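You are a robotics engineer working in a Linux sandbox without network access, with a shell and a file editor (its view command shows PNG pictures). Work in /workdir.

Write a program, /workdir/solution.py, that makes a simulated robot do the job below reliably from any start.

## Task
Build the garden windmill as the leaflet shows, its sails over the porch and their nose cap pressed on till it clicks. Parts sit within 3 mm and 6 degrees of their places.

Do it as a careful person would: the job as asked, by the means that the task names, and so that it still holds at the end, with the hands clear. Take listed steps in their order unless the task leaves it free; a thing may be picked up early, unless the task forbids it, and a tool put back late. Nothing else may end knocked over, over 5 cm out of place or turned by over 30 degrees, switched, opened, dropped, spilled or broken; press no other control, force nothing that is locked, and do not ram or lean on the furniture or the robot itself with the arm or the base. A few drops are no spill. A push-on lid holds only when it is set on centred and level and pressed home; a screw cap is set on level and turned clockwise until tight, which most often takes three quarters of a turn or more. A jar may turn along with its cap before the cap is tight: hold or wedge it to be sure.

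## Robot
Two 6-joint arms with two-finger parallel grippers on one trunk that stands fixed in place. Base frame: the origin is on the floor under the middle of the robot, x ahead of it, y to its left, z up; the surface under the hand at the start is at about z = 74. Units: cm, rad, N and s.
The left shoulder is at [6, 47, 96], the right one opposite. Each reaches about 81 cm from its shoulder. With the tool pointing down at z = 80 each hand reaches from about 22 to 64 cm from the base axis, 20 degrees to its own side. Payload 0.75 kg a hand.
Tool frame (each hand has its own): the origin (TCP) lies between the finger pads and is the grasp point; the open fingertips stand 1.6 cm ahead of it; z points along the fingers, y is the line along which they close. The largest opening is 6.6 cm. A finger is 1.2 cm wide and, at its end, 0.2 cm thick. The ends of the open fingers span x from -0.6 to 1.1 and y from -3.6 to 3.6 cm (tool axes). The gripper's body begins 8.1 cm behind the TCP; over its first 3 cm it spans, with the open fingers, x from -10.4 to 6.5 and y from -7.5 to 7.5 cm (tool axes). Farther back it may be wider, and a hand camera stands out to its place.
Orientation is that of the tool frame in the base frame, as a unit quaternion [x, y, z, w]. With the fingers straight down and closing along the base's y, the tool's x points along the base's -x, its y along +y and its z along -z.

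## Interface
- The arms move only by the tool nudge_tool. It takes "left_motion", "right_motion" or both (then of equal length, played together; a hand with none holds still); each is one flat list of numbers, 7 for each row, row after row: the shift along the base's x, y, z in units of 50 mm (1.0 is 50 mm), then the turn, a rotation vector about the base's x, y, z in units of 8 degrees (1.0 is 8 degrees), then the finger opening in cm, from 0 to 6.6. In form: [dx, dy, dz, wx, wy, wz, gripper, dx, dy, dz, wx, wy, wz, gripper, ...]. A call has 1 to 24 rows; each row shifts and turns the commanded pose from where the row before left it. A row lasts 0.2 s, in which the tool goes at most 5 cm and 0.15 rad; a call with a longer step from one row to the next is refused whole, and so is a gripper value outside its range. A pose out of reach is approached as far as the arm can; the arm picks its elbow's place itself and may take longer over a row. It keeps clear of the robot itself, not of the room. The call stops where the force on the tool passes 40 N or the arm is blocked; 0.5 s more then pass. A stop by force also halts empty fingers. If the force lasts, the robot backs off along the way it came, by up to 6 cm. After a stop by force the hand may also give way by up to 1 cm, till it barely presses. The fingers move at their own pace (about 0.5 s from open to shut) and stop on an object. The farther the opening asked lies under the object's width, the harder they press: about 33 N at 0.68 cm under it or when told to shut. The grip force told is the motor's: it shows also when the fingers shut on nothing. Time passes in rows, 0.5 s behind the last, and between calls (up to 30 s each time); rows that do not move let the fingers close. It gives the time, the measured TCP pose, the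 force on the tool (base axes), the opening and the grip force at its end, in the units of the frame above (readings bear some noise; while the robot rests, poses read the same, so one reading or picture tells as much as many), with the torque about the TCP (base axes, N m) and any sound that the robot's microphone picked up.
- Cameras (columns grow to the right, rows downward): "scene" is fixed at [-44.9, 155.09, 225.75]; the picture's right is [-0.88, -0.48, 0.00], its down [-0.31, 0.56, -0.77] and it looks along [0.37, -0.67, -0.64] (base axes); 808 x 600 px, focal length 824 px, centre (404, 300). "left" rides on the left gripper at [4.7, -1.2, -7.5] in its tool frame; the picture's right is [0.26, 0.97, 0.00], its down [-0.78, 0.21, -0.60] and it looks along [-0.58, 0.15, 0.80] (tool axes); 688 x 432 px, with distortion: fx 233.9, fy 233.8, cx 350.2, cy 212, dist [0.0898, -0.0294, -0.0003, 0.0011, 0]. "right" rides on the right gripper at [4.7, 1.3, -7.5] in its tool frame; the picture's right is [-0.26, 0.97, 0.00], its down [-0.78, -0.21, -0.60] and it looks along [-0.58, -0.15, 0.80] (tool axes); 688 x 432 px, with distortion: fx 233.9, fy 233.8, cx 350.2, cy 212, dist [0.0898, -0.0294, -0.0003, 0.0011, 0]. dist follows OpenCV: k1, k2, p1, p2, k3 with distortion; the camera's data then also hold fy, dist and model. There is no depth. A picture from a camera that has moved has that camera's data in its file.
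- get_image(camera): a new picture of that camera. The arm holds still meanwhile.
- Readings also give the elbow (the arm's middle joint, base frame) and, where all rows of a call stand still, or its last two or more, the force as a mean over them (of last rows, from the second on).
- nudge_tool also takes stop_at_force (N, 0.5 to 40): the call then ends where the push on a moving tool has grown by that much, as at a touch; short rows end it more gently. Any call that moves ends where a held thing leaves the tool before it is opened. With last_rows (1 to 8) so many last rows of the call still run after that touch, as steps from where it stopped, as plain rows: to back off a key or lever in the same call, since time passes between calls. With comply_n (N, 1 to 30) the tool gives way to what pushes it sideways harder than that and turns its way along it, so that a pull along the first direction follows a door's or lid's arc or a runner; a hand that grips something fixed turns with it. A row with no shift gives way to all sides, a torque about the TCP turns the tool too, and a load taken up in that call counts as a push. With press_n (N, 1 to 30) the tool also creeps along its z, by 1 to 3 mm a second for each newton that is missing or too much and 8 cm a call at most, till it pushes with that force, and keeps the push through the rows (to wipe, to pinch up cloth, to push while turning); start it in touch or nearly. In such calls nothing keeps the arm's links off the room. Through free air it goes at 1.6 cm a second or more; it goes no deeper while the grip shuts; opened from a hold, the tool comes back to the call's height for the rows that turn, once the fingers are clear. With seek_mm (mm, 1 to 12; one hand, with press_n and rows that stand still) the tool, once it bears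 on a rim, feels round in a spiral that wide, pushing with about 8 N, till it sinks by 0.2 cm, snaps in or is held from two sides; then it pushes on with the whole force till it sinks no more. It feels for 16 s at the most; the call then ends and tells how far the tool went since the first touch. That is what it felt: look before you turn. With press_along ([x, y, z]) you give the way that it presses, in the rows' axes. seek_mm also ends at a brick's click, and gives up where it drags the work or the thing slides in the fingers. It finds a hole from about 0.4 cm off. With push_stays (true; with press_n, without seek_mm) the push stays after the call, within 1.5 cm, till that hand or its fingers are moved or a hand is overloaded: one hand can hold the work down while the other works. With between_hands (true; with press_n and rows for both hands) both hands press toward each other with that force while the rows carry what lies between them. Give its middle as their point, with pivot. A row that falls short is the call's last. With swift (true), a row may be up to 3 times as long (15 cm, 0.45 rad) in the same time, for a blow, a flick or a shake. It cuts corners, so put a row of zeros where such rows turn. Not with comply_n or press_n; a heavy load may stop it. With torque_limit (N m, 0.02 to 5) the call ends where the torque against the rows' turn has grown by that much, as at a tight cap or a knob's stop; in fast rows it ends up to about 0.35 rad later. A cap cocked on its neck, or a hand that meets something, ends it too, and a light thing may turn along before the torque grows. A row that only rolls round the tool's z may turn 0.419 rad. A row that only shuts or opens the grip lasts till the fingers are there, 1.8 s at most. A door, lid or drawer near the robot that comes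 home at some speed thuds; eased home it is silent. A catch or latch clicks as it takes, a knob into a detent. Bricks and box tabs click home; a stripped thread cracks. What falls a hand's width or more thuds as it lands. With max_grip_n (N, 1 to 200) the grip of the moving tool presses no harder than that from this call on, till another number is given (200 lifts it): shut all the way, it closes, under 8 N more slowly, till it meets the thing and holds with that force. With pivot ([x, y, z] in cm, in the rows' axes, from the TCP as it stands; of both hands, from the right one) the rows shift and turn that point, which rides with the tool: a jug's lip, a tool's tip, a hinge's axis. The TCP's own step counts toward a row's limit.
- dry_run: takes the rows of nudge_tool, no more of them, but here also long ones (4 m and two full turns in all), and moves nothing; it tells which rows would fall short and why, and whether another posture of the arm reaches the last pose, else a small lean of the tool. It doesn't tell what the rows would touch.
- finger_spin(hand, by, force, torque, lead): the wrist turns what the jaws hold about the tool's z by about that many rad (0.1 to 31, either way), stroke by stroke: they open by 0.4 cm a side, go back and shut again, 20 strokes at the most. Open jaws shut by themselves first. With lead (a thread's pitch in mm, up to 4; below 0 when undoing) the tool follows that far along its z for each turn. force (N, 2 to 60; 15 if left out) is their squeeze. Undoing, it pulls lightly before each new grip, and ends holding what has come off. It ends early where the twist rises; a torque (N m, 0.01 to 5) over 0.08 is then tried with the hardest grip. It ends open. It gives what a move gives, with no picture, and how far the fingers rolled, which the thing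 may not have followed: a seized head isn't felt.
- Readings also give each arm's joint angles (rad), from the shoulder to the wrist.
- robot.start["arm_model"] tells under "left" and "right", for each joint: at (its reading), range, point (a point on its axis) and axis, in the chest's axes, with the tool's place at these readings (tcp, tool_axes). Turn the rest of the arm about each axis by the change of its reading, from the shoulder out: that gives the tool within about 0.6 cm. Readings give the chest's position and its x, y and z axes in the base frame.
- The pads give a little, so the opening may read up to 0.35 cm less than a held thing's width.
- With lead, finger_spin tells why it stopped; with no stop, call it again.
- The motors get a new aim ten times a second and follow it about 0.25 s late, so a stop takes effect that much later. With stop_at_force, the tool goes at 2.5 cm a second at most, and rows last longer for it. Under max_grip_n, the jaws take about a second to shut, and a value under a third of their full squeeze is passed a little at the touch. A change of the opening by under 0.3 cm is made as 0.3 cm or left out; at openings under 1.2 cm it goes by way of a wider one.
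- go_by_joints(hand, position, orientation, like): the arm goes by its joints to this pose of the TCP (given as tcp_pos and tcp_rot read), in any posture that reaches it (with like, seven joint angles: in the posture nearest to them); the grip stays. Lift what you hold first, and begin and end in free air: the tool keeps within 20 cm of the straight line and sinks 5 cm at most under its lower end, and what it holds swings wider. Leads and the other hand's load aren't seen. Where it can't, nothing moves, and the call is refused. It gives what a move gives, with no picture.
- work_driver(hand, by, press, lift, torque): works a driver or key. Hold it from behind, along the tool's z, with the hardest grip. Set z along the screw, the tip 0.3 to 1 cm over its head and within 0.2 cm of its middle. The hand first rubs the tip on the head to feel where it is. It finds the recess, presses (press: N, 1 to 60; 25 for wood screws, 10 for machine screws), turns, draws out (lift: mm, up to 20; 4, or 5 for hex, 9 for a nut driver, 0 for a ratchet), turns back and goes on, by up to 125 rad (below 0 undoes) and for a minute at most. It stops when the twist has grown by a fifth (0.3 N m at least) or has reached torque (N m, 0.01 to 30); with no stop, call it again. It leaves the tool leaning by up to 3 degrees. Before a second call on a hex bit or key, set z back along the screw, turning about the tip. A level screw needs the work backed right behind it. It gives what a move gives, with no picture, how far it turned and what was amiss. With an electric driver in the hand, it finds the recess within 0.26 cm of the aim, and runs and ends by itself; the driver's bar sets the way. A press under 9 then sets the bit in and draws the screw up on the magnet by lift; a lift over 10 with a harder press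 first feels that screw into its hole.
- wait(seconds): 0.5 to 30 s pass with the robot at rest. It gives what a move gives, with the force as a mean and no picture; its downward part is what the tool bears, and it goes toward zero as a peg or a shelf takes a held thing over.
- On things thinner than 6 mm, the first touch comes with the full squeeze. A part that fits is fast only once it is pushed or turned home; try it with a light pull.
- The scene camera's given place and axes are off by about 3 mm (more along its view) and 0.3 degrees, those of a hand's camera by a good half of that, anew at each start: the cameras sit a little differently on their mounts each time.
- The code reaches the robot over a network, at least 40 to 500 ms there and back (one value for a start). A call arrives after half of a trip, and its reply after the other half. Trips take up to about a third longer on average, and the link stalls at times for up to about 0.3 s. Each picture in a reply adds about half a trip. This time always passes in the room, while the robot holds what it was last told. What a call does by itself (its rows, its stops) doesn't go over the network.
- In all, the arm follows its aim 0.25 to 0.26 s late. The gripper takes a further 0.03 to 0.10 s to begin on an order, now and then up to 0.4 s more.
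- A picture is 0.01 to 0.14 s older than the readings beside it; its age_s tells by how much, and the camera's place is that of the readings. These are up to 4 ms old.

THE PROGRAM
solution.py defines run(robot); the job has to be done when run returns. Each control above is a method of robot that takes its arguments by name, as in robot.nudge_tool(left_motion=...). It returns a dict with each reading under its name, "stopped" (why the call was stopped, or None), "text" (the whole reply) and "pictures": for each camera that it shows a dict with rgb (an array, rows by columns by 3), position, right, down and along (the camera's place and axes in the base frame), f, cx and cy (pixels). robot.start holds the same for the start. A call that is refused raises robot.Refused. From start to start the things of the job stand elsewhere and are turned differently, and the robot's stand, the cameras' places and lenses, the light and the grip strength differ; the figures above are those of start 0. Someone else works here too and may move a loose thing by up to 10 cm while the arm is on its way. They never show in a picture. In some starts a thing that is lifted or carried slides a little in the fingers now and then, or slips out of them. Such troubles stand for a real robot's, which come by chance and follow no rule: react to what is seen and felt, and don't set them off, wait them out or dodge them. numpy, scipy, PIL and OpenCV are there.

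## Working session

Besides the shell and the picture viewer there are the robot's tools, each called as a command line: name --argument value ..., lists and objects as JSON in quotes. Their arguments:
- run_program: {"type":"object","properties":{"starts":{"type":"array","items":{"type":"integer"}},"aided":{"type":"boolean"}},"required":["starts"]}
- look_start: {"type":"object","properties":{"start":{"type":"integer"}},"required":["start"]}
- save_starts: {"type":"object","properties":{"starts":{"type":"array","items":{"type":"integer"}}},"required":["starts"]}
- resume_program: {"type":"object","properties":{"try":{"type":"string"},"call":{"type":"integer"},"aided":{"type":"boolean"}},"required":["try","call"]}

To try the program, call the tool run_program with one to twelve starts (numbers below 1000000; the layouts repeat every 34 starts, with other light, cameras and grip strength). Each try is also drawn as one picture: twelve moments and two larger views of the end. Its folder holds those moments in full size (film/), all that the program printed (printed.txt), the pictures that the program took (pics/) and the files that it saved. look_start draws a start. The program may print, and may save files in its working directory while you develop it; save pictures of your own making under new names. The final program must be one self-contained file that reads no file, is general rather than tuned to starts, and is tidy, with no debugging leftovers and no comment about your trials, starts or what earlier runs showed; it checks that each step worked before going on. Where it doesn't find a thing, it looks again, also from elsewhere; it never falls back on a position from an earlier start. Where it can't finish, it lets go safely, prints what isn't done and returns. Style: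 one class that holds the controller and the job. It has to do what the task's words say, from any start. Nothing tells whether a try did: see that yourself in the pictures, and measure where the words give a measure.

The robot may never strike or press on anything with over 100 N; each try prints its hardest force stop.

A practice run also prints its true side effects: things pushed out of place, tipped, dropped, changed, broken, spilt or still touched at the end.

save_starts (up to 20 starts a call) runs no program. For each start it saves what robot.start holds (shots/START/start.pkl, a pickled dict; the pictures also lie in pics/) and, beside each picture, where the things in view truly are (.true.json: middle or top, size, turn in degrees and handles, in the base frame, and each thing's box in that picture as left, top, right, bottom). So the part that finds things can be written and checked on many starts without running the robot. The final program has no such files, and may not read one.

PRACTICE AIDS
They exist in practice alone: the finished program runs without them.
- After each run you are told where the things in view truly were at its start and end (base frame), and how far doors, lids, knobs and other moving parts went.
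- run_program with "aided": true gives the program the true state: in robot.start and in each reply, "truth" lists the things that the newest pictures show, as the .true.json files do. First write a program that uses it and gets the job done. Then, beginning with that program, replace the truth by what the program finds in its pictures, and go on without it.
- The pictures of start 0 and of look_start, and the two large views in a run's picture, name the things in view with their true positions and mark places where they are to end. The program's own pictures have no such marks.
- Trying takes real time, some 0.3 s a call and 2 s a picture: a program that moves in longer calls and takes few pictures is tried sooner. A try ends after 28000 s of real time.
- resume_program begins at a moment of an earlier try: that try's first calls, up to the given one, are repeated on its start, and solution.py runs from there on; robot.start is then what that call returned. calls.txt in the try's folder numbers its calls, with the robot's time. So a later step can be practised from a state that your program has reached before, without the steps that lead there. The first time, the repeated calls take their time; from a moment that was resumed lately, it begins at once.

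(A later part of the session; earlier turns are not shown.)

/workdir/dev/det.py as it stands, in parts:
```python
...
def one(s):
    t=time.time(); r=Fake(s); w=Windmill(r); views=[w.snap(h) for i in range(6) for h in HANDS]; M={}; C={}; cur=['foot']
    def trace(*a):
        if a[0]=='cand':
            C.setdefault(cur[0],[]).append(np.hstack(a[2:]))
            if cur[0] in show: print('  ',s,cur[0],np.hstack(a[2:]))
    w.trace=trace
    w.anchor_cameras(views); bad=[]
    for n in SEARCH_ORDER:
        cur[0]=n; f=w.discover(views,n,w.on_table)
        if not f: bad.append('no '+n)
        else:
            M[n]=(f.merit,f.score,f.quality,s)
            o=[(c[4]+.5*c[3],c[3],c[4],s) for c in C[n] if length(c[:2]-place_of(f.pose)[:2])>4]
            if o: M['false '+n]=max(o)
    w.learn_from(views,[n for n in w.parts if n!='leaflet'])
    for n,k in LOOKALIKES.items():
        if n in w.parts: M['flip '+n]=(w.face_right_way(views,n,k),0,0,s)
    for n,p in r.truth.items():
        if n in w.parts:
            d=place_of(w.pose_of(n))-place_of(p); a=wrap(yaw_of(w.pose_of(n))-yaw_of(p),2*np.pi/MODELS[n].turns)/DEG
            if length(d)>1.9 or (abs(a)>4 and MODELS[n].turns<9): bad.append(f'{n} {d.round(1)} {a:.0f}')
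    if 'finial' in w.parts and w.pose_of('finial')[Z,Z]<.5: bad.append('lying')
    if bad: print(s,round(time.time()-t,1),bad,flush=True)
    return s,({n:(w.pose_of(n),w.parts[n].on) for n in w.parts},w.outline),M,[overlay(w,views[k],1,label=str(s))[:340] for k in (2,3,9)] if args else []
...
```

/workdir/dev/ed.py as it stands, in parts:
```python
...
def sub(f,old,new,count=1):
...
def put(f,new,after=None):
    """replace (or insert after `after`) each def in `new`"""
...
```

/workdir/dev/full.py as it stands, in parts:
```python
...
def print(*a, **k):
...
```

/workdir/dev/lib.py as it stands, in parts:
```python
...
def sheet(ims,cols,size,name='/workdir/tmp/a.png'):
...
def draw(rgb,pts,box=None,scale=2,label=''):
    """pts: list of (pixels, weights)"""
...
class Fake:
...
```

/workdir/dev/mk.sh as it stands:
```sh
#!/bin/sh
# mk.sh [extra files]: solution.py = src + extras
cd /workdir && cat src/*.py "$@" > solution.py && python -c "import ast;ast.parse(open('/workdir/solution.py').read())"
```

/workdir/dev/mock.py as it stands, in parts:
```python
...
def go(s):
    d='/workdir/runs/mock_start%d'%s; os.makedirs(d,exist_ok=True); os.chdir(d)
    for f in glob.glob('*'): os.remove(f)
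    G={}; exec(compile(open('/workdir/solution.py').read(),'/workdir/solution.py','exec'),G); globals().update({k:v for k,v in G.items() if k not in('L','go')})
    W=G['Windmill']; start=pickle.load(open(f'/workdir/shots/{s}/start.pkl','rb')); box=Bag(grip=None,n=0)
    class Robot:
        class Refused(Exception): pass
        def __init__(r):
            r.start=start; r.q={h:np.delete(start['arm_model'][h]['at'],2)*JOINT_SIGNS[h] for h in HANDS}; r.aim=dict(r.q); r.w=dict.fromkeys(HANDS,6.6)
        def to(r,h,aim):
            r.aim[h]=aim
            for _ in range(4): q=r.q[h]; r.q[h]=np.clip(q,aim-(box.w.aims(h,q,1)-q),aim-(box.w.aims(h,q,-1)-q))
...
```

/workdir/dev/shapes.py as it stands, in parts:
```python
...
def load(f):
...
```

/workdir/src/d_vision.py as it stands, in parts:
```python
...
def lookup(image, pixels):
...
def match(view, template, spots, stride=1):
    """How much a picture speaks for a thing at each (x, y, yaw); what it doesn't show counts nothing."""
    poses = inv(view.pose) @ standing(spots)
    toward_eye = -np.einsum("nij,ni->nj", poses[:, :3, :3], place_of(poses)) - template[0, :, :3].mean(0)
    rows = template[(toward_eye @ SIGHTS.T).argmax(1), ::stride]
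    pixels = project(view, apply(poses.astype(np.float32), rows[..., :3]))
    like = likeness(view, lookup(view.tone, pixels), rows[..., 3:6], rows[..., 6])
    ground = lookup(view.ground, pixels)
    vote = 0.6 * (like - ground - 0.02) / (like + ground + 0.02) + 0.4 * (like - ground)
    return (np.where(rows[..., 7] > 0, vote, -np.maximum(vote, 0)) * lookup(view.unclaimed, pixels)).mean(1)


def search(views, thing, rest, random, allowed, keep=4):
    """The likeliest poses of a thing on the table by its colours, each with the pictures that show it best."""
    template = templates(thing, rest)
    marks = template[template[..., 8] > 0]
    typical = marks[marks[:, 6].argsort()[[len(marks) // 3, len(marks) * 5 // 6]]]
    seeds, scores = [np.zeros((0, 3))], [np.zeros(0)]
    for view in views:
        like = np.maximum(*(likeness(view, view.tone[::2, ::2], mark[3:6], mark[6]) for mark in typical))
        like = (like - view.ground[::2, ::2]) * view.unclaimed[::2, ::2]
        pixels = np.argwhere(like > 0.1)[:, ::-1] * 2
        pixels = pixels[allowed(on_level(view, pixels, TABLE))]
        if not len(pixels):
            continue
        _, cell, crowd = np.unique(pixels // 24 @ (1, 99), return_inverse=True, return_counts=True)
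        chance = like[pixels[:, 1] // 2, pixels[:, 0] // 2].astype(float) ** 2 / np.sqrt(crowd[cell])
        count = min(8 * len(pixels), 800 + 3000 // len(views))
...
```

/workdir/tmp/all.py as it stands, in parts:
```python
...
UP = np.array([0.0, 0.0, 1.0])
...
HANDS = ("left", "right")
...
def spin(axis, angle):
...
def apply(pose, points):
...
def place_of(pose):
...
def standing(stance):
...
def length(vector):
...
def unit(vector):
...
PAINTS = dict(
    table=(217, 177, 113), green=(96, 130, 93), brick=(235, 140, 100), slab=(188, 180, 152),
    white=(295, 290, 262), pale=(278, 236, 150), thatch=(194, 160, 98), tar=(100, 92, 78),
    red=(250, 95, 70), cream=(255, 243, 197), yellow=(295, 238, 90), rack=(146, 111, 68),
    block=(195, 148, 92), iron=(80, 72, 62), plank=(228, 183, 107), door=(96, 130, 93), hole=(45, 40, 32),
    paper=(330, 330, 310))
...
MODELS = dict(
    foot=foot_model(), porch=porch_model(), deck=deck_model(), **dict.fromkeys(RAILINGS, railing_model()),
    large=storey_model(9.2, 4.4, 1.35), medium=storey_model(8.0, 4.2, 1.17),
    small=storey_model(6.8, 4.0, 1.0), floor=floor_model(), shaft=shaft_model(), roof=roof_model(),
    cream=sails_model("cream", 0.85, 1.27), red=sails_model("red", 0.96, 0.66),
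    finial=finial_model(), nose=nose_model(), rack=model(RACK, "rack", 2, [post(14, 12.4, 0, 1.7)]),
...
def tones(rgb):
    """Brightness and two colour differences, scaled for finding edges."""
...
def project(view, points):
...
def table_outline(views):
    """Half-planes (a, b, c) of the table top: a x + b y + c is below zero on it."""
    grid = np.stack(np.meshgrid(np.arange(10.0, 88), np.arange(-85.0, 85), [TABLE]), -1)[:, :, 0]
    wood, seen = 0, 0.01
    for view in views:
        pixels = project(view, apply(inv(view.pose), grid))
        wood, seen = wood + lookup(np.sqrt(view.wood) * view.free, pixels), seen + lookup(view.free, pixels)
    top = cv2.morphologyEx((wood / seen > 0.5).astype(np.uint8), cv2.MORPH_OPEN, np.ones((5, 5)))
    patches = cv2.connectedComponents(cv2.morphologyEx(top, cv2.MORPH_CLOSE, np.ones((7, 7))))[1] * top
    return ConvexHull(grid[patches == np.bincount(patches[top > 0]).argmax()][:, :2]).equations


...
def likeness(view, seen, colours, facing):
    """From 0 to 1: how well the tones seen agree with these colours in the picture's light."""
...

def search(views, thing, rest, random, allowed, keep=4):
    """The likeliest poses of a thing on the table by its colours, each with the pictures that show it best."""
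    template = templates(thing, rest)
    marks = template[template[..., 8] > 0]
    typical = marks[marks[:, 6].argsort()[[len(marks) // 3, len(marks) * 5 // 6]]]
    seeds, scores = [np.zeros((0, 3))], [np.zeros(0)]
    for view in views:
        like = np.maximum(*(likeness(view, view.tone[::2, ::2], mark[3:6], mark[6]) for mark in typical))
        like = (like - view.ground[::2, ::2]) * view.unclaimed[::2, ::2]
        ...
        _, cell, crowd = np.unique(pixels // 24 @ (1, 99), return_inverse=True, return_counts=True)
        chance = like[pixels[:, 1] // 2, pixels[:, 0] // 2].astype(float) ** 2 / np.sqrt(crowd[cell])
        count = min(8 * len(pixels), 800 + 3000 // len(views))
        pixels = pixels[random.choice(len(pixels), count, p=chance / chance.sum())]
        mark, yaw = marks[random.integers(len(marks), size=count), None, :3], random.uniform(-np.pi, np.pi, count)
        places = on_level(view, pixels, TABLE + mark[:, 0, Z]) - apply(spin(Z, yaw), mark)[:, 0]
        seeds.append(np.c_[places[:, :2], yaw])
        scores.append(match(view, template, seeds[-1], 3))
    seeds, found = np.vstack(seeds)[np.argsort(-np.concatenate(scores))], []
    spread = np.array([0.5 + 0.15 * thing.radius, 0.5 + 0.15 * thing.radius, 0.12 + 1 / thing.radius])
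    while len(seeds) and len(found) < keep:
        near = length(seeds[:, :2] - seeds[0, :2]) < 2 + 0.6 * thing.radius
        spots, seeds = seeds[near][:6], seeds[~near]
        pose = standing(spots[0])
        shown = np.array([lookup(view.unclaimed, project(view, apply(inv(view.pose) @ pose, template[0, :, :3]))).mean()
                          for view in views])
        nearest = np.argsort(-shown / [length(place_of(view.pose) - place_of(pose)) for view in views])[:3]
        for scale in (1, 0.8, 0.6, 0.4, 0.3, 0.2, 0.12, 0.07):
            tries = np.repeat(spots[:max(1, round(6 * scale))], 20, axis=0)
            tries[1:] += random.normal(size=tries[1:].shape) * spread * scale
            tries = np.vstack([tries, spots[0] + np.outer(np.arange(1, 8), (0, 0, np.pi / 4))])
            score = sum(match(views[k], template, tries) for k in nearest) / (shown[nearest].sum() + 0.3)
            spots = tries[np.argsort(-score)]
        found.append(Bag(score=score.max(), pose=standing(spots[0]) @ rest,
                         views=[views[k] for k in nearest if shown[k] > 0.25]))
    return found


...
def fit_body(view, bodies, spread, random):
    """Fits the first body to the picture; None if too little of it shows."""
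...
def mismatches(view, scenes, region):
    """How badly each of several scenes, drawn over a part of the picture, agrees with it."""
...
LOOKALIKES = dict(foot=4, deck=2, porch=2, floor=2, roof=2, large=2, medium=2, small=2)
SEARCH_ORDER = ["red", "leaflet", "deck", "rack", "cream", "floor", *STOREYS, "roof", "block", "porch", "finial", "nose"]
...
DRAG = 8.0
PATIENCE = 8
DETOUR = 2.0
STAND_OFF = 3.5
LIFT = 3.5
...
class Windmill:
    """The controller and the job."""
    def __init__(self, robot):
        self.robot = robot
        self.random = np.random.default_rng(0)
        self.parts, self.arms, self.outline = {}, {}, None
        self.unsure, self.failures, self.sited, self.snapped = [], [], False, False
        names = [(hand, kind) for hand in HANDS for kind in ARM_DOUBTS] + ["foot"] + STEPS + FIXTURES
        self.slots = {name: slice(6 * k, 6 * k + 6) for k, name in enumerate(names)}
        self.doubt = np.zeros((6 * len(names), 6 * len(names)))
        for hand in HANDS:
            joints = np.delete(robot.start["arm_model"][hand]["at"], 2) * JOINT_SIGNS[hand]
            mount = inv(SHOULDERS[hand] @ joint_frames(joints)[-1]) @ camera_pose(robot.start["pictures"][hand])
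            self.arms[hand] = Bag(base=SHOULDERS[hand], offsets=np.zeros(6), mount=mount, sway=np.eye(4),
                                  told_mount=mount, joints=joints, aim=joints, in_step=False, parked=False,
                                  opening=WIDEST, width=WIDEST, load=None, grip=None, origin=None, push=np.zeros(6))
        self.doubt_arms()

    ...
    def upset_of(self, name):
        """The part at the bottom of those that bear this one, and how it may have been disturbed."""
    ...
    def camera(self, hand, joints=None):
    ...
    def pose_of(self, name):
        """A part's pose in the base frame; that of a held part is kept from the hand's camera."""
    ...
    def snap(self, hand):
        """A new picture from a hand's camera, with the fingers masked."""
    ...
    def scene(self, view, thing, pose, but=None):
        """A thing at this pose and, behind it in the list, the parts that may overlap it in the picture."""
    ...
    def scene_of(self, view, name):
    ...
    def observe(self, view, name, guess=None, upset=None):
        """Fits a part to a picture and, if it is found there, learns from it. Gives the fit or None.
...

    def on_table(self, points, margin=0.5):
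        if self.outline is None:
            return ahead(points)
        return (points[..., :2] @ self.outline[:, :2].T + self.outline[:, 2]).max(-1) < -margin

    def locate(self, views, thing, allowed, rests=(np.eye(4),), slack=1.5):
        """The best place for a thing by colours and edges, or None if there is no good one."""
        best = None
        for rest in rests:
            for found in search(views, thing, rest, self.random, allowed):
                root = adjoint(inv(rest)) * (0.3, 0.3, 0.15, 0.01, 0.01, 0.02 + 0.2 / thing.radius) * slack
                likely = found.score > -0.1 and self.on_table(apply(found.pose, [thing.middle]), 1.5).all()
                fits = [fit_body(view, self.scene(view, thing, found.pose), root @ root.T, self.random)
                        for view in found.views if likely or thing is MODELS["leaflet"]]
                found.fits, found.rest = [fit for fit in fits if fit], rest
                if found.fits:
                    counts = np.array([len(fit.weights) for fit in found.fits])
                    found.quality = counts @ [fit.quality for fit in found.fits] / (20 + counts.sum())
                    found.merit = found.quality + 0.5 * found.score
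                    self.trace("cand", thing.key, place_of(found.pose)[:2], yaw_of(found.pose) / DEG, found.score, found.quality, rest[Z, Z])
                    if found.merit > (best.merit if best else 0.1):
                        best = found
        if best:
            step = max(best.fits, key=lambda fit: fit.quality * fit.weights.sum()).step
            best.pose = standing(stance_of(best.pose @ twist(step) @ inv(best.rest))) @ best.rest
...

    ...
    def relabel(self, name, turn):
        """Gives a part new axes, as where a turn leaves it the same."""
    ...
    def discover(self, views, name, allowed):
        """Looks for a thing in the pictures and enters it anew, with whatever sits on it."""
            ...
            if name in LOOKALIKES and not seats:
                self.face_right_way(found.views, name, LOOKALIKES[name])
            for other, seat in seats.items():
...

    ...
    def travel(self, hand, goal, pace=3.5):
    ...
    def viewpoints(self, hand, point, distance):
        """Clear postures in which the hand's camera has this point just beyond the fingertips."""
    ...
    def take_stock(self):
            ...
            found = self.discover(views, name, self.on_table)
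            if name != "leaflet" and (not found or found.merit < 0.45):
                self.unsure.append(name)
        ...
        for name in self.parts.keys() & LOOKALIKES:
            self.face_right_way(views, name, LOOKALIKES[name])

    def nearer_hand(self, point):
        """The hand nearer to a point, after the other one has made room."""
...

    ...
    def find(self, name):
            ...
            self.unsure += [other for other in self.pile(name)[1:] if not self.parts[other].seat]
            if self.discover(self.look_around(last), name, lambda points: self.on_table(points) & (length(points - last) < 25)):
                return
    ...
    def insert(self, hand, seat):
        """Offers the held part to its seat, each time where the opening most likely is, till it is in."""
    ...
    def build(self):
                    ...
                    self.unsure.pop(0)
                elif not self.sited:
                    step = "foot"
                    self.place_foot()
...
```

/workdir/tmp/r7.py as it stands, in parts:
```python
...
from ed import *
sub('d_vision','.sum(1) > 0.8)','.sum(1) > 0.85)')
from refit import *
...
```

View /workdir/tmp/a.png

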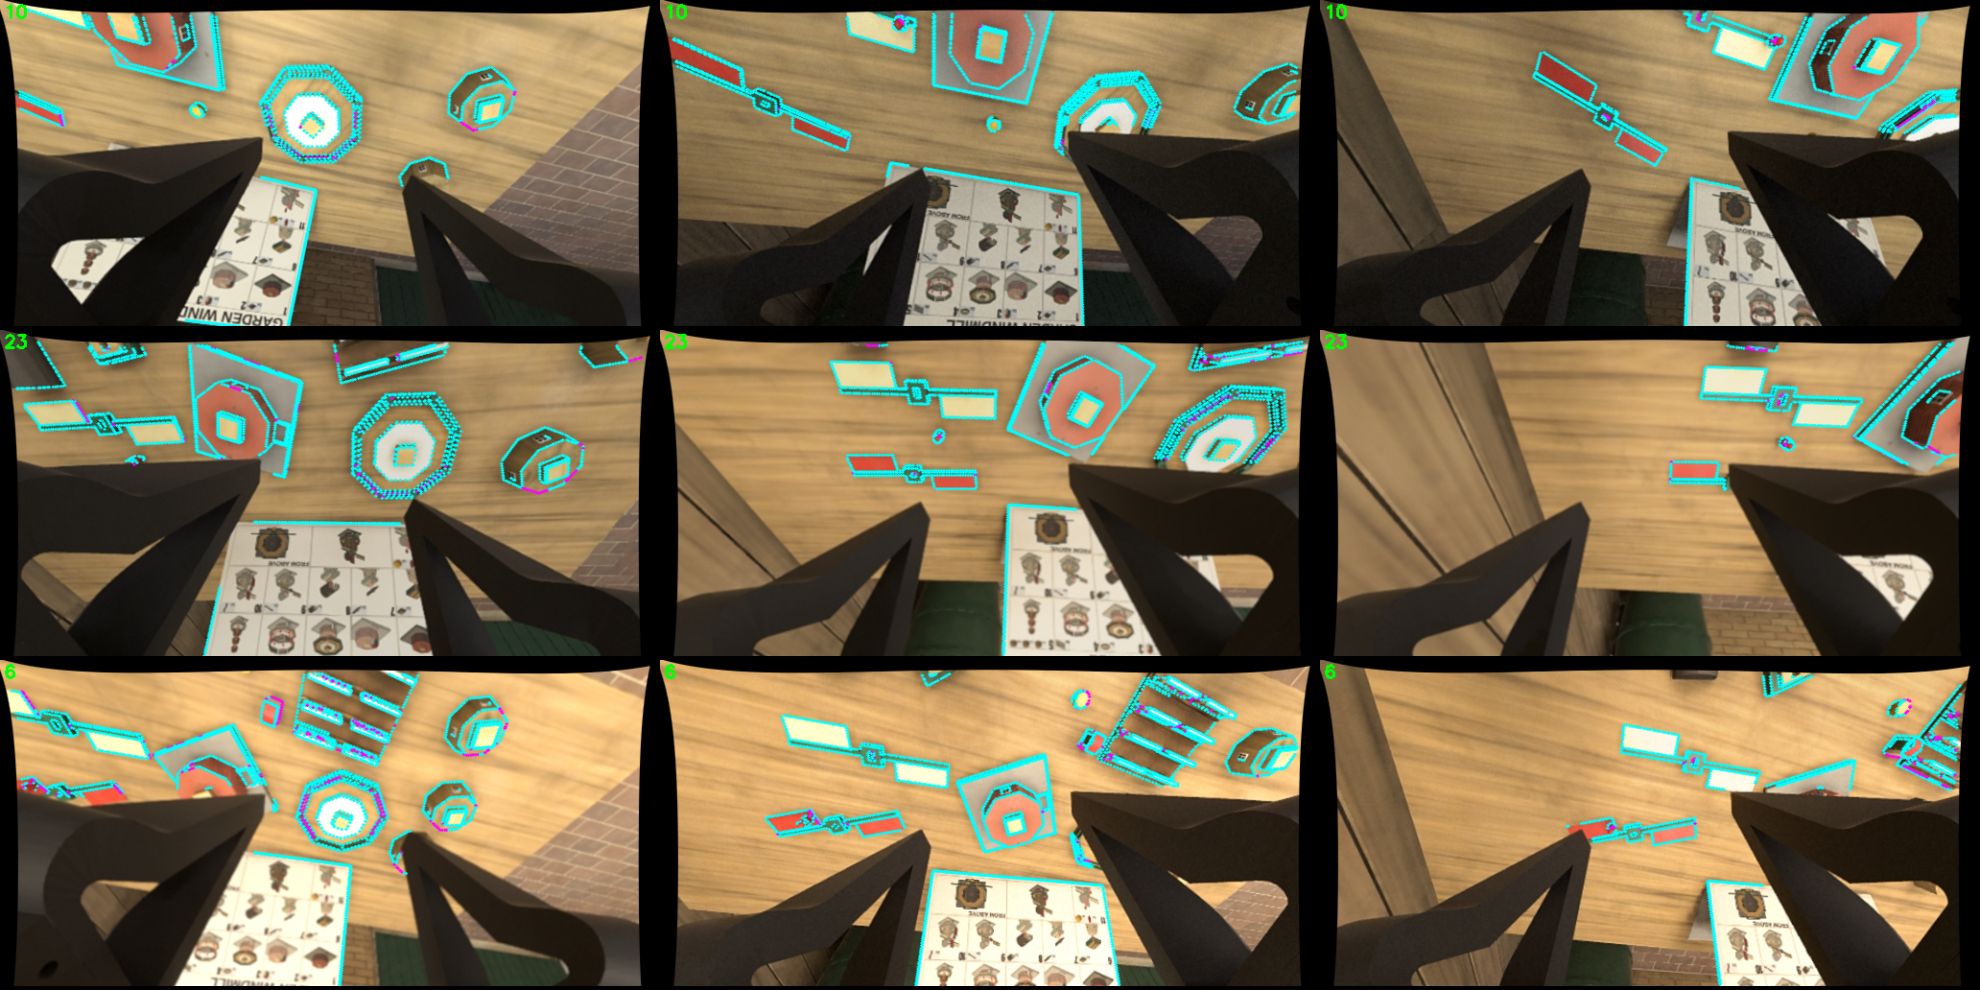

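```bash
cd /workdir/dev && python - <<'E'
from ed import *
sub('e_belief',"""                likely = found.score > -0.1 and self.on_table(apply(found.pose, [thing.middle]), 1.5).all()
                fits = [fit_body(view, self.scene(view, thing, found.pose), root @ root.T, self.random)
                        for view in found.views if likely or thing is MODELS["leaflet"]]
""","""                fits = [fit_body(view, self.scene(view, thing, found.pose), root @ root.T, self.random)
                        for view in found.views if found.score > -0.1]
""")
sub('e_belief',"best.merit if best else 0.1","best.merit if best else 0.27")
sub('e_belief',"def on_table(self, points, margin=0.5)","def on_table(self, points, margin=-2.0)")
E
time python det.py 2>&1 | cut -c1-600
```

```text
0 8.2 ['no nose']
11 6.6 ['no rack']
18 7.9 ['porch [ 0.2 -0.4  0. ] -180']
24 7.8 ['no rack']
28 8.2 ['lying']
red      [0.7  0.36 0.53] worst [ 0.59  0.28  0.45 33.  ] [ 0.62  0.34  0.45 12.  ] false [ 0.28 -0.02  0.29 15.  ] [0.29 0.03 0.28 2.  ]
leaflet  [0.99 0.44 0.79] worst [ 0.65  0.37  0.46 28.  ] [ 0.66  0.44  0.44 19.  ] false [ 1.12  0.56  0.84 31.  ] [ 1.14  0.6   0.84 32.  ]
deck     [0.55 0.31 0.4 ] worst [0.42 0.24 0.29 7.  ] [ 0.48  0.26  0.35 28.  ] false [0.06 0.   0.06 5.  ] [0.11 0.   0.11 2.  ]
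rack     [0.72 0.38 0.53] worst [0.62 0.3  0.47 0.  ] [ 0.63  0.24  0.51 18.  ] false [0.21 0.2  0.11 8.  ] [ 0.41  0.16  0.33 23.  ]
cream    [0.82 0.38 0.64] worst [ 0.74  0.35  0.57 25.  ] [ 0.76  0.3   0.61 28.  ] false [0.39 0.18 0.3  6.  ] [ 0.4  0.   0.4 21. ]
floor    [0.64 0.23 0.53] worst [ 0.54  0.17  0.45 25.  ] [ 0.55  0.16  0.48 33.  ] false [0.16 0.09 0.12 9.  ] [0.31 0.   0.3  6.  ]
large    [0.73 0.25 0.61] worst [ 0.6   0.2   0.51 12.  ] [ 0.63  0.23  0.52 27.  ] false [ 0.38  0.13  0.31 21.  ] [ 0.38  0.17  0.3  33.  ]
medium   [0.74 0.24 0.62] worst [0.62 0.17 0.54 9.  ] [0.62 0.17 0.54 7.  ] false [0.42 0.25 0.3  5.  ] [0.42 0.22 0.32 3.  ]
small    [0.74 0.26 0.59] worst [0.62 0.22 0.51 0.  ] [ 0.63  0.24  0.51 24.  ] false [ 0.25  0.    0.25 29.  ] [ 0.32  0.2   0.22 22.  ]
roof     [0.76 0.46 0.52] worst [ 0.61  0.37  0.43 27.  ] [ 0.65  0.37  0.46 21.  ] false [ 0.4   0.38  0.21 13.  ] [ 0.44  0.53  0.18 17.  ]
block    [0.56 0.21 0.47] worst [0.47 0.19 0.37 6.  ] [ 0.47  0.17  0.39 23.  ] false [ 0.32  0.08  0.28 29.  ] [0.33 0.1  0.28 6.  ]
porch    [0.63 0.3  0.49] worst [0.34 0.14 0.27 0.  ] [0.43 0.16 0.35 6.  ] false [ 0.28  0.    0.28 15.  ] [ 0.29  0.01  0.29 20.  ]
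finial   [0.59 0.33 0.42] worst [0.38 0.14 0.31 6.  ] [0.43 0.26 0.3  3.  ] false [ 0.18  0.02  0.17 16.  ] [ 0.2   0.    0.19 10.  ]
nose     [0.62 0.32 0.48] worst [ 0.46  0.17  0.38 29.  ] [0.5  0.17 0.42 6.  ] false [ 0.07  0.05  0.05 16.  ] [ 0.09  0.04  0.07 22.  ]
foot [(31, 3), (50, 1), (77, 8)] deck [(160, 8), (164, 4), (181, 22)] porch [(1, 18), (5, 9), (5, 0)] floor [(172, 11), (226, 6), (228, 3)] roof [(1, 4), (1, 27), (2, 5)] large [(130, 22), (135, 13), (140, 14)] medium [(127, 2), (136, 1), (145, 3)] small [(112, 17), (115, 27), (120, 9)] 
real	2m14.758s
user	4m20.960s
sys	0m3.269s
```

```bash
cd /workdir/dev && cat > /tmp/o.py <<'E'
import sys; sys.path.insert(0,'/workdir/dev')
from lib import *
L=pickle.load(open('/workdir/tmp/layouts.pkl','rb'))
for n in ['foot']+SEARCH_ORDER:
    P=np.array([place_of(L[s][0][n][0])[:2] for s in range(34) if n in L[s][0]]); print(n,P.min(0),P.max(0))
E
python /tmp/o.py; python det.py 0 11 24 rack nose porch
```

```text
foot [ 35.96 -17.36] [61.6   7.89]
red [ 50.8  -50.58] [ 73.73 -10.76]
leaflet [ 63.35 -23.06] [77.47 16.9 ]
deck [44.86  6.69] [70.97 30.35]
rack [27.31  3.7 ] [45.87 27.03]
cream [ 36.86 -43.4 ] [ 63.83 -15.51]
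floor [ 25.53 -45.12] [64.72  0.81]
large [27.74 26.55] [75.79 52.87]
medium [25.51 19.69] [71.29 51.24]
small [23.16  1.26] [49.23 50.78]
roof [ 22.29 -53.68] [67.1  -8.42]
block [ 23.83 -59.64] [ 53.07 -27.57]
porch [ 21.82 -29.19] [60.65 33.46]
finial [ 23.22 -59.05] [67.84 -8.83]
nose [ 20.8  -39.76] [63.63 38.28]
   11 rack [ 93.17 -71.74  72.89   0.17   0.09   1.  ]
   11 rack [ 90.73 -80.85 169.81   0.18   0.09   1.  ]
   11 rack [90.91 59.57 83.28  0.13  0.07  1.  ]
   11 rack [ 79.89  62.24 126.63   0.09   0.05   1.  ]
   11 porch [ 29.48 -16.18 149.32   0.31   0.52   1.  ]
   11 porch [ 58.48 -41.1   79.27   0.1    0.22   1.  ]
   11 porch [  57.72  -19.14 -105.11   -0.08    0.      1.  ]
   11 porch [ 29.49 -16.16 148.32   0.39   0.52   1.  ]
   11 nose [ 63.34 -15.57 136.18   0.24   0.44   1.  ]
   11 nose [ 37.65   9.04 107.75  -0.05   0.06   1.  ]
11 8.1 ['no rack']
   0 rack [ 33.95  15.54 -86.96   0.3    0.47   1.  ]
   0 rack [73.37 76.63 18.77  0.08  0.03  1.  ]
   0 rack [ 19.68 -61.03  -0.71   0.1    0.08   1.  ]
   0 rack [ 81.17  81.77 -51.94   0.09   0.02   1.  ]
   0 porch [  58.48    7.85 -179.15    0.14    0.27    1.  ]
   0 porch [ 32.16 -35.3   95.94  -0.08   0.15   1.  ]
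   0 nose [ 34.92   9.2  -43.18   0.     0.02   1.  ]
0 8.5 ['no nose']
   24 rack [ 67.17  66.8  -50.5    0.14   0.02   1.  ]
   24 rack [ 57.63  67.9  148.42   0.12   0.02   1.  ]
   24 rack [ 83.31  64.8  167.3    0.12   0.02   1.  ]
   24 rack [ 43.84  65.94 175.71   0.11   0.03   1.  ]
   24 porch [ 38.85 -15.4   92.35   0.22   0.45   1.  ]
   24 porch [ 42.84 -40.3   91.61  -0.09   0.15   1.  ]
   24 porch [ 42.84 -40.32  98.27  -0.09   0.17   1.  ]
   24 nose [ 41.56 -22.28  73.7    0.24   0.49   1.  ]
24 7.7 ['no rack']
```

```bash
cd /workdir/dev && python - <<'E'
from ed import *
sub('d_vision',"np.arange(10.0, 88), np.arange(-85.0, 85)","np.arange(10.0, 84), np.arange(-69.0, 70)")
sub('d_vision',"def search(views, thing, rest, random, allowed, keep=4):","def search(views, thing, rest, random, allowed):")
sub('d_vision',"""    seeds, found = np.vstack(seeds)[np.argsort(-np.concatenate(scores))], []
""","""    seeds = np.vstack(seeds)[np.argsort(-np.concatenate(scores))]
""")
sub('d_vision',"    while len(seeds) and len(found) < keep:","    while len(seeds):")
sub('d_vision',"""        found.append(Bag(score=score.max(), pose=standing(spots[0]) @ rest,
                         views=[views[k] for k in nearest if shown[k] > 0.25]))
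    return found
""","""        yield Bag(score=score.max(), pose=standing(spots[0]) @ rest, views=[views[k] for k in nearest if shown[k] > 0.25])
""")
sub('e_belief',"""            for found in search(views, thing, rest, self.random, allowed):
""","""            for rank, found in enumerate(search(views, thing, rest, self.random, allowed)):
                if rank >= (4 if best and best.merit > SURE else 10):
                    break
""")
sub('e_belief',"PATIENCE = 8\n","PATIENCE = 8\nSURE = 0.47\n")
sub('h_job',"found.merit < 0.45","found.merit < SURE")
E
cat > /tmp/o.py <<'E'
import sys; sys.path.insert(0,'/workdir/dev')
from lib import *
ims=[]
for s,ks in ((0,(2,3,4,5)),(18,(0,1,2,3))):
    r=Fake(s); w=Windmill(r); views=[w.snap(h) for i in range(6) for h in HANDS]
    ims+=[draw(views[k].rgb,[],[100,0,588,300],1,str((s,k))) for k in ks]
sheet(ims,4,(488,300))
E
python /tmp/o.py
```

```text
(no output)
```

View /workdir/tmp/a.png

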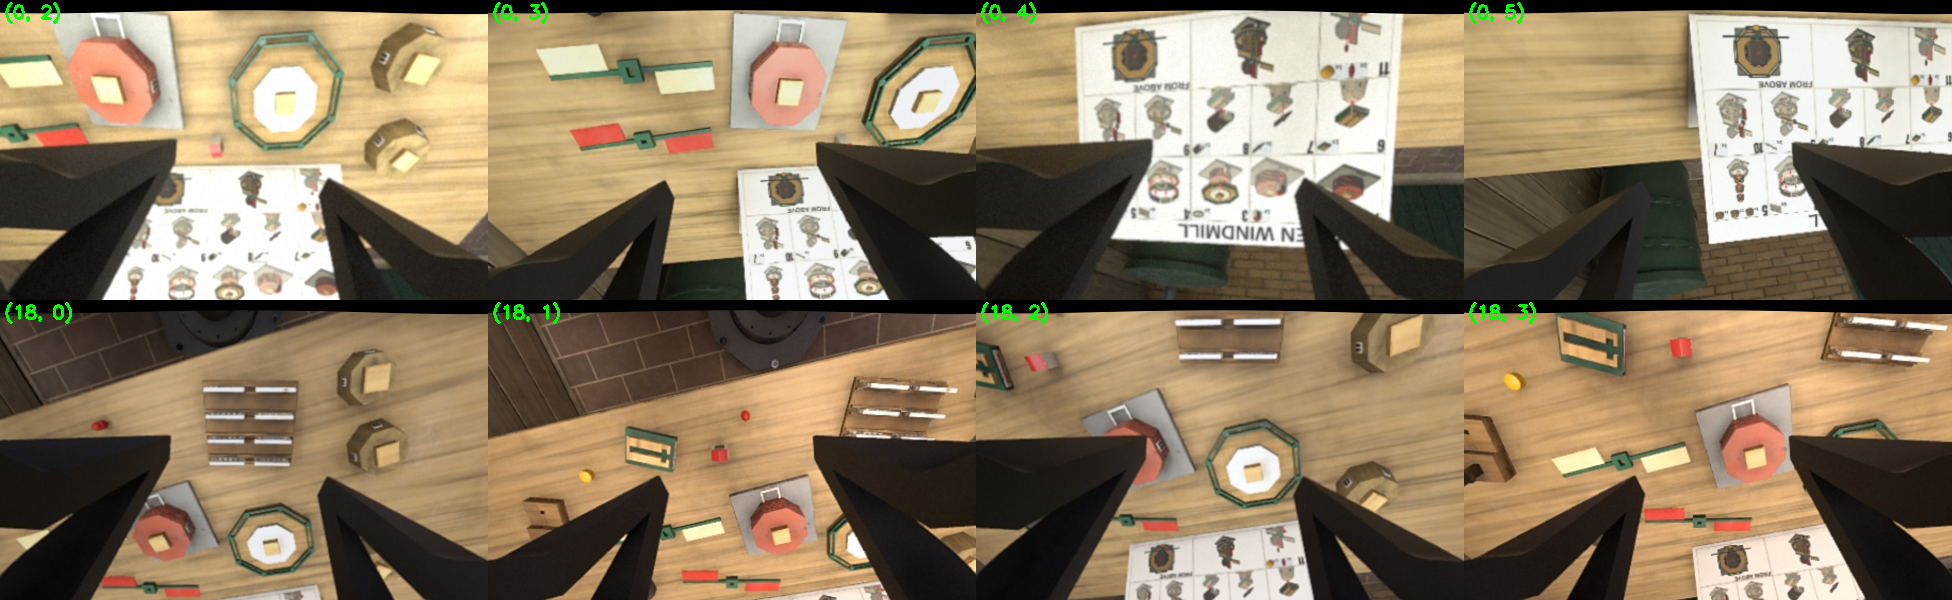

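```bash
cd /workdir/dev && cat > /tmp/o.py <<'E'
import sys; sys.path.insert(0,'/workdir/dev')
from lib import *
ims=[]
for s,ks in ((0,(0,1,8,9,10,11)),):
    r=Fake(s); w=Windmill(r); views=[w.snap(h) for i in range(6) for h in HANDS]
    ims+=[draw(views[k].rgb,[],[0,0,688,330],1,str((s,k))) for k in ks]
    print([v.light for v in views])
sheet(ims,3,(660,320))
E
python /tmp/o.py
```

```text
[array([1.06, 1.12, 1.26]), array([0.92, 0.96, 1.08]), array([1.08, 1.11, 1.25]), array([0.9 , 0.94, 1.04]), array([0.93, 0.98, 1.09]), array([0.88, 0.92, 1.01]), array([0.86, 0.9 , 1.  ]), array([0.8 , 0.85, 0.93]), array([1.01, 1.07, 1.21]), array([0.92, 0.95, 1.08]), array([0.99, 1.05, 1.19]), array([1.  , 1.06, 1.18])]
```

View /workdir/tmp/a.png

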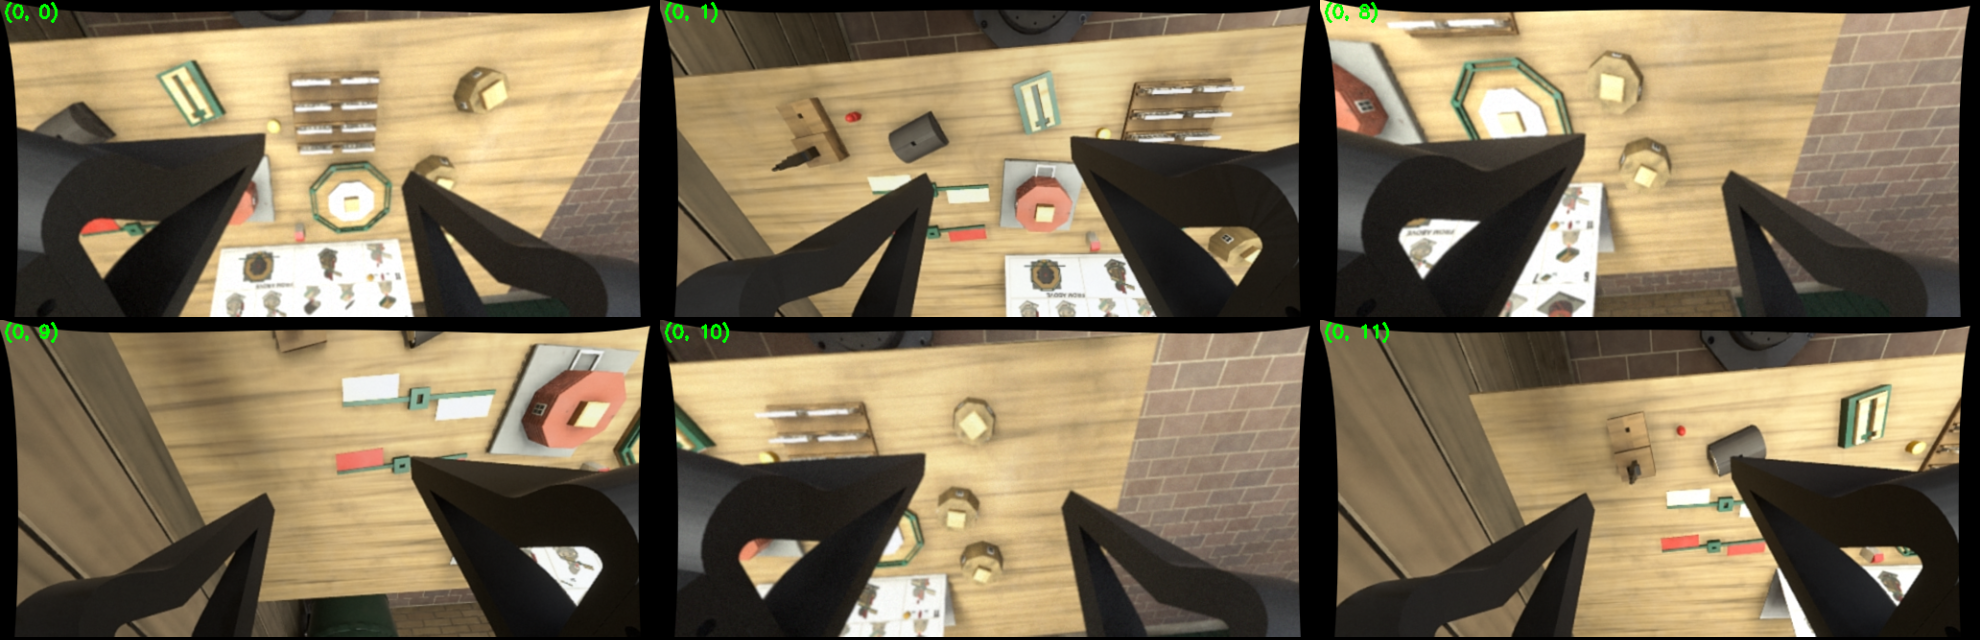

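```bash
cd /workdir/dev && cat > /tmp/o.py <<'E'
import sys; sys.path.insert(0,'/workdir/dev')
from lib import *
r=Fake(0); w=Windmill(r); views=[w.snap(h) for i in range(6) for h in HANDS]
for k,(x,y) in ((0,(274,127)),(1,(1103-660,133)),(10,(767-660,457-320)),(11,(1916-1320,447-320))):
    v=views[k]; x,y=round(x*688/660),round(y*688/660); c=v.rgb[y-1:y+2,x-1:x+2].mean((0,1)); print(k,c,c/v.light,tones(c),tones(np.minimum(np.array(PAINTS['yellow'])*v.light,255)),tones(np.array(PAINTS['table'])*v.light),v.wood[y,x])
L=pickle.load(open('/workdir/tmp/layouts.pkl','rb'))
out=[]
for s in range(1,34):
    r=Fake(s); w=Windmill(r); views=[w.snap(h) for i in range(6) for h in HANDS]
    for v in views:
        like=likeness(v,v.tone,np.array(PAINTS['yellow']),np.float32(1))-v.wood
        p=project(v,apply(inv(v.pose),[place_of(L[s][0]['nose'][0])]))[0].astype(int)
        if not (30<p[0]<650 and 30<p[1]<400): continue
        win=cv2.blur(like*v.free,(5,5))[p[1]-30:p[1]+30,p[0]-30:p[0]+30]
        if win.max()>0.15:
            y,x=np.unravel_index(win.argmax(),win.shape); y+=p[1]-30; x+=p[0]-30
            out.append(v.rgb[y-1:y+2,x-1:x+2].mean((0,1))/v.light)
print(np.percentile(out,[5,25,50,75,95],axis=0))
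E
python /tmp/o.py
```

```text
0 [254.78 254.89 196.11] [240.38 227.86 156.06] [ 1.47 -0.    0.25] [1.31 0.   0.66] [1.21 0.18 0.37] 0.09396794
1 [238.67 240.89 205.22] [260.25 250.81 190.08] [ 1.43 -0.01  0.15] [1.23 0.14 0.72] [1.06 0.18 0.36] 0.037635032
10 [248.44 246.89 190.33] [250.76 236.02 160.5 ] [1.43 0.01 0.25] [1.29 0.03 0.69] [1.14 0.18 0.36] 0.105149716
11 [253.56 250.44 204.33] [253.56 237.05 173.61] [1.48 0.01 0.2 ] [1.29 0.02 0.7 ] [1.15 0.18 0.37] 0.0641758
[[244.67 220.65  76.17]
 [259.68 235.93  86.56]
 [273.46 240.7   93.44]
 [282.16 245.76 101.18]
 [298.55 257.02 115.98]]
```

```bash
cd /workdir/dev && cp ../src/d_vision.py ../tmp/d_vision.bak && python - <<'E'
from ed import *
put('d_vision','''
def gloss_likeness(view, seen, colours, facing):
    """Like likeness, for paint, whose tops may be pale with glare."""
    glare = 85 * (facing > 0.9)[..., None]
    return np.maximum(likeness(view, seen, colours, facing), 0.6 * likeness(view, seen, colours + glare, facing))
''',after='likeness')
sub('d_vision',"like = likeness(view, lookup(view.tone, pixels)","like = gloss_likeness(view, lookup(view.tone, pixels)")
sub('d_vision',"np.maximum(*(likeness(view, view.tone[::2, ::2]","np.maximum(*(gloss_likeness(view, view.tone[::2, ::2]")
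E
time python det.py 2>&1 | cut -c1-600
```

```text
18 9.0 ['porch [ 0.2 -0.3  0. ] -180']
28 9.6 ['lying']
red      [0.7  0.36 0.53] worst [ 0.59  0.29  0.45 33.  ] [ 0.63  0.33  0.46 25.  ] false [ 0.34  0.05  0.32 31.  ] [0.35 0.09 0.3  2.  ]
leaflet  [0.98 0.42 0.78] worst [ 0.57  0.36  0.39 21.  ] [0.64 0.28 0.51 9.  ] false [ 1.05  0.43  0.84 31.  ] [1.13 0.6  0.83 4.  ]
deck     [0.56 0.32 0.41] worst [0.44 0.28 0.3  7.  ] [ 0.49  0.28  0.35 28.  ] false [ 0.07  0.01  0.07 20.  ] [ 0.09 -0.02  0.1  29.  ]
rack     [0.72 0.39 0.53] worst [ 0.58  0.23  0.47 24.  ] [0.6  0.27 0.47 0.  ] false [ 0.19  0.13  0.12 11.  ] [ 0.59  0.28  0.45 33.  ]
cream    [0.83 0.38 0.64] worst [ 0.75  0.35  0.57 25.  ] [ 0.77  0.36  0.59 33.  ] false [ 0.41  0.22  0.3  29.  ] [0.43 0.   0.43 9.  ]
floor    [0.64 0.24 0.52] worst [ 0.54  0.17  0.46 25.  ] [0.55 0.22 0.44 6.  ] false [0.21 0.1  0.16 7.  ] [0.28 0.02 0.27 6.  ]
large    [0.73 0.24 0.61] worst [ 0.6   0.19  0.5  12.  ] [ 0.62  0.24  0.5  25.  ] false [ 0.38  0.13  0.32 21.  ] [ 0.41  0.16  0.33 33.  ]
medium   [0.75 0.24 0.61] worst [0.62 0.17 0.53 7.  ] [0.65 0.21 0.55 0.  ] false [ 0.39  0.22  0.28 30.  ] [0.41 0.22 0.31 3.  ]
small    [0.73 0.26 0.59] worst [ 0.62  0.23  0.5  24.  ] [0.62 0.22 0.51 0.  ] false [0.24 0.14 0.17 5.  ] [0.27 0.19 0.17 3.  ]
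roof     [0.77 0.46 0.52] worst [ 0.61  0.36  0.43 27.  ] [ 0.65  0.37  0.46 21.  ] false [ 0.43  0.34  0.26 28.  ] [ 0.43  0.35  0.25 17.  ]
block    [0.56 0.22 0.46] worst [ 0.46  0.18  0.37 23.  ] [ 0.48  0.19  0.39 27.  ] false [ 0.34  0.03  0.32 23.  ] [0.36 0.1  0.31 6.  ]
porch    [0.63 0.29 0.49] worst [0.37 0.21 0.27 0.  ] [0.43 0.16 0.35 6.  ] false [ 0.29  0.    0.29 21.  ] [ 0.35  0.    0.35 15.  ]
finial   [0.58 0.33 0.42] worst [0.36 0.14 0.29 6.  ] [ 0.43  0.26  0.3  15.  ] false [ 0.19 -0.03  0.21 19.  ] [ 0.22 -0.06  0.25  7.  ]
nose     [0.61 0.31 0.46] worst [0.37 0.04 0.35 0.  ] [ 0.46  0.21  0.36 29.  ] false [ 0.12  0.    0.12 29.  ] [0.13 0.   0.13 0.  ]
foot [(29, 3), (52, 1), (79, 8)] deck [(162, 4), (183, 22), (184, 8)] porch [(0, 18), (3, 9), (5, 0)] floor [(173, 11), (226, 6), (226, 3)] roof [(1, 4), (2, 27), (3, 5)] large [(132, 22), (135, 13), (139, 14)] medium [(125, 2), (133, 1), (146, 3)] small [(114, 27), (115, 17), (118, 9)] 
real	2m44.698s
user	5m18.934s
sys	0m5.059s
```

```bash
cd /workdir/dev && python - <<'E'
from ed import *
sub('e_belief',"if found.score > -0.1]","if found.score > 0.01]")
put('e_belief','''
    def face_right_way(self, views, name):
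        """Turns the belief about a nearly symmetric part the way the colours say, and notes if they leave doubt."""
        turns = LOOKALIKES[name]
        ways, misses = spin(Z, np.arange(turns) * 2 * np.pi / (turns * MODELS[name].turns)), 0
        for view in views:
            view.pose = self.camera(view.hand, view.joints)
            (thing, pose), *others = self.scene_of(view, name)
            misses += mismatches(view, [[(thing, pose @ way)] + others for way in ways], apply(pose, thing.corners))
        self.relabel(name, ways[misses.argmin()])
        self.reversible[name] = np.diff(np.sort(misses))[0] < 40
        self.trace("facing", name, misses - misses.min())
''')
sub('e_belief',"self.face_right_way(found.views, name, LOOKALIKES[name])","self.face_right_way(found.views, name)")
sub('e_belief',"self.parts, self.arms, self.outline = {}, {}, None","self.parts, self.arms, self.reversible, self.outline = {}, {}, {}, None")
sub('h_job',"self.face_right_way(views, name, LOOKALIKES[name])","self.face_right_way(views, name)")
put('h_job','''
    def look_around(self, point, axis=UP, distance=28):
        """Pictures of a place, taken as nearly as may be along an axis, each with the camera turned another way."""
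        hand = self.nearer_hand(point)
        postures = self.viewpoints(hand, point, distance)
        cameras = self.camera(hand, postures)
        sights = unit(place_of(cameras) - point)
        merits = np.abs(sights @ axis) * (sights[:, Z] > 0.4)
        for _ in range(min(3, len(postures))):
            best = merits.argmax()
            self.travel(hand, postures[best])
            yield self.snap(hand)
            merits = np.minimum(merits, 0.6 * length(cameras[:, :3, X] - cameras[best, :3, X]))

    def make_out_front(self, name):
        """Looks at the ends of a nearly symmetric part till it is clear which way it faces."""
        pose, views = self.pose_of(name), []
        for view in self.look_around(apply(pose, [MODELS[name].middle])[0], pose[:3, Y], 15 + MODELS[name].radius):
            views.append(view)
            self.observe(view, name, upset=self.upset_of(name)[name])
            self.face_right_way(views, name)
            if not self.reversible[name]:
                return
        self.reversible[name] = False
''',after='nearer_hand')
sub('h_job',"self.discover(self.look_around(last), name,","self.discover(list(self.look_around(last)), name,")
sub('h_job',"""                elif not self.sited:
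""","""                elif any(self.reversible.values()):
                    self.make_out_front(max(self.reversible, key=self.reversible.get))
                elif not self.sited:
""")
sub('/workdir/dev/det.py',"M['flip '+n]=(w.face_right_way(views,n,k),0,0,s)","w.face_right_way(views,n); M['flip '+n]=(1-w.reversible[n],0,0,s)")
E
cd /workdir && dev/mk.sh dev/debug.py dev/full.py && (python dev/mock.py $(seq 0 2 32) > tmp/o0 2>&1 & python dev/mock.py $(seq 1 2 33) > tmp/o1 2>&1 ; wait) & sleep 240; cat /workdir/tmp/o0 /workdir/tmp/o1 | cut -c1-420
```

```text
Traceback (most recent call last):
  File "/workdir/dev/mock.py", line 46, in <module>
    for s in sys.argv[1:]: go(int(s))
                           ~~^^^^^^^^
  File "/workdir/dev/mock.py", line 45, in go
    print(s,'calls',box.n,'%.0fs'%(time.time()-t),'carries',text.count(' plan '),'slides',text.count(' slide '),'missing',[n for n in STEPS if not box.w.mounted(n)][-4:],[l[:170] for l in text.split('\n') if 'FAIL' in l or 'TROUBLE' in l or 'Error' in l][:2],text.count('TROUBLE'),flush=True)
    ~~~~~^^^^^^^^^^^^^^^^^^^^^^^^^^^^^^^^^^^^^^^^^^^^^^^^^^^^^^^^^^^^^^^^^^^^^^^^^^^^^^^^^^^^^^^^^^^^^^^^^^^^^^^^^^^^^^^^^^^^^^^^^^^^^^^^^^^^^^^^^^^^^^^^^^^^^^^^^^^^^^^^^^^^^^^^^^^^^^^^^^^^^^^^^^^^^^^^^^^^^^^^^^^^^^^^^^^^^^^^^^^^^^^^^^^^^^^^^^^^^^^^^^^^^^^^^^^^^^^^^^^^^^^^^^^^^^^^^^^^^^^^^^^
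  File "/workdir/solution.py", line 2140, in print
    if 'file' not in k: log('TROUBLE' if 'Trouble' in a[0] else 'NOTE', *a, [f.name for f in traceback.extract_tb(__import__('sys').exc_info()[2])][2:])
                                         ^^^^^^^^^^^^^^^^^
TypeError: argument of type 'int' is not iterable
Traceback (most recent call last):
  File "/workdir/dev/mock.py", line 46, in <module>
    for s in sys.argv[1:]: go(int(s))
                           ~~^^^^^^^^
  File "/workdir/dev/mock.py", line 45, in go
    print(s,'calls',box.n,'%.0fs'%(time.time()-t),'carries',text.count(' plan '),'slides',text.count(' slide '),'missing',[n for n in STEPS if not box.w.mounted(n)][-4:],[l[:170] for l in text.split('\n') if 'FAIL' in l or 'TROUBLE' in l or 'Error' in l][:2],text.count('TROUBLE'),flush=True)
    ~~~~~^^^^^^^^^^^^^^^^^^^^^^^^^^^^^^^^^^^^^^^^^^^^^^^^^^^^^^^^^^^^^^^^^^^^^^^^^^^^^^^^^^^^^^^^^^^^^^^^^^^^^^^^^^^^^^^^^^^^^^^^^^^^^^^^^^^^^^^^^^^^^^^^^^^^^^^^^^^^^^^^^^^^^^^^^^^^^^^^^^^^^^^^^^^^^^^^^^^^^^^^^^^^^^^^^^^^^^^^^^^^^^^^^^^^^^^^^^^^^^^^^^^^^^^^^^^^^^^^^^^^^^^^^^^^^^^^^^^^^^^^^^^
  File "/workdir/solution.py", line 2140, in print
    if 'file' not in k: log('TROUBLE' if 'Trouble' in a[0] else 'NOTE', *a, [f.name for f in traceback.extract_tb(__import__('sys').exc_info()[2])][2:])
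                                         ^^^^^^^^^^^^^^^^^
TypeError: argument of type 'int' is not iterable
```

```bash
cd /workdir && sed -i "s/if k not in('L','go')/if k not in('L','go','print')/" dev/mock.py && cat > dev/mockall.sh <<'E'
#!/bin/sh
# mockall.sh [layouts]: two at a time
cd /workdir; [ $# = 0 ] && set -- $(seq 0 33)
echo "$@" | tr ' ' '\n' | xargs -P 2 -n 1 timeout 900 python dev/mock.py 2>&1 | grep -v '\^\^' | cut -c1-420 > tmp/mock.txt; sort -n tmp/mock.txt
E
chmod +x dev/mockall.sh; dev/mockall.sh 0 1 2 3
```

```text
0 calls 2 32s carries 1 slides 0 missing ['cream', 'red', 'nose', 'finial'] ['2 FAIL list index out of range top, [self.free_spots(top, keep_off)]):', 'IndexError: list index out of range'] 0
1 calls 2 15s carries 1 slides 0 missing ['cream', 'red', 'nose', 'finial'] ['2 FAIL list index out of range top, [self.free_spots(top, keep_off)]):', 'IndexError: list index out of range'] 0
2 calls 2 29s carries 1 slides 0 missing ['cream', 'red', 'nose', 'finial'] ['2 FAIL list index out of range top, [self.free_spots(top, keep_off)]):', 'IndexError: list index out of range'] 0
3 calls 2 25s carries 1 slides 0 missing ['cream', 'red', 'nose', 'finial'] ['2 FAIL list index out of range top, [self.free_spots(top, keep_off)]):', 'IndexError: list index out of range'] 0
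```

```bash
cd /workdir && tail -20 runs/mock_start0/log.txt | cut -c1-200
```

```text
2 FAIL list index out of range top, [self.free_spots(top, keep_off)]):
           ~~~~~~~~~~^^^^^^^^^^^^^^^^^^^^^^^^^^^^^^^^^^^^^^^
  File "/workdir/solution.py", line 1912, in carry
    self.take(name, plan.hand, grip)
    ~~~~~~~~~^^^^^^^^^^^^^^^^^^^^^^^
  File "/workdir/solution.py", line 1731, in take
    self.reach_for(name, hand, grip)
    ~~~~~~~~~~~~~~^^^^^^^^^^^^^^^^^^
  File "/workdir/dev/mock.py", line 39, in reach_for
    def reach_for(w,name,hand,grip,*a): box.grip=grip; return reach(w,name,hand,grip,*a)
                                                              ~~~~~^^^^^^^^^^^^^^^^^^^^^
  File "/workdir/solution.py", line 1709, in reach_for
    arm, upsets = self.arms[hand], self.upset_of(name)
                                   ~~~~~~~~~~~~~^^^^^^
  File "/workdir/solution.py", line 1000, in upset_of
    base = self.chain(name)[-1]
           ~~~~~~~~~~~~~~~~^^^^
IndexError: list index out of range

2 ===== end cpu 33
```

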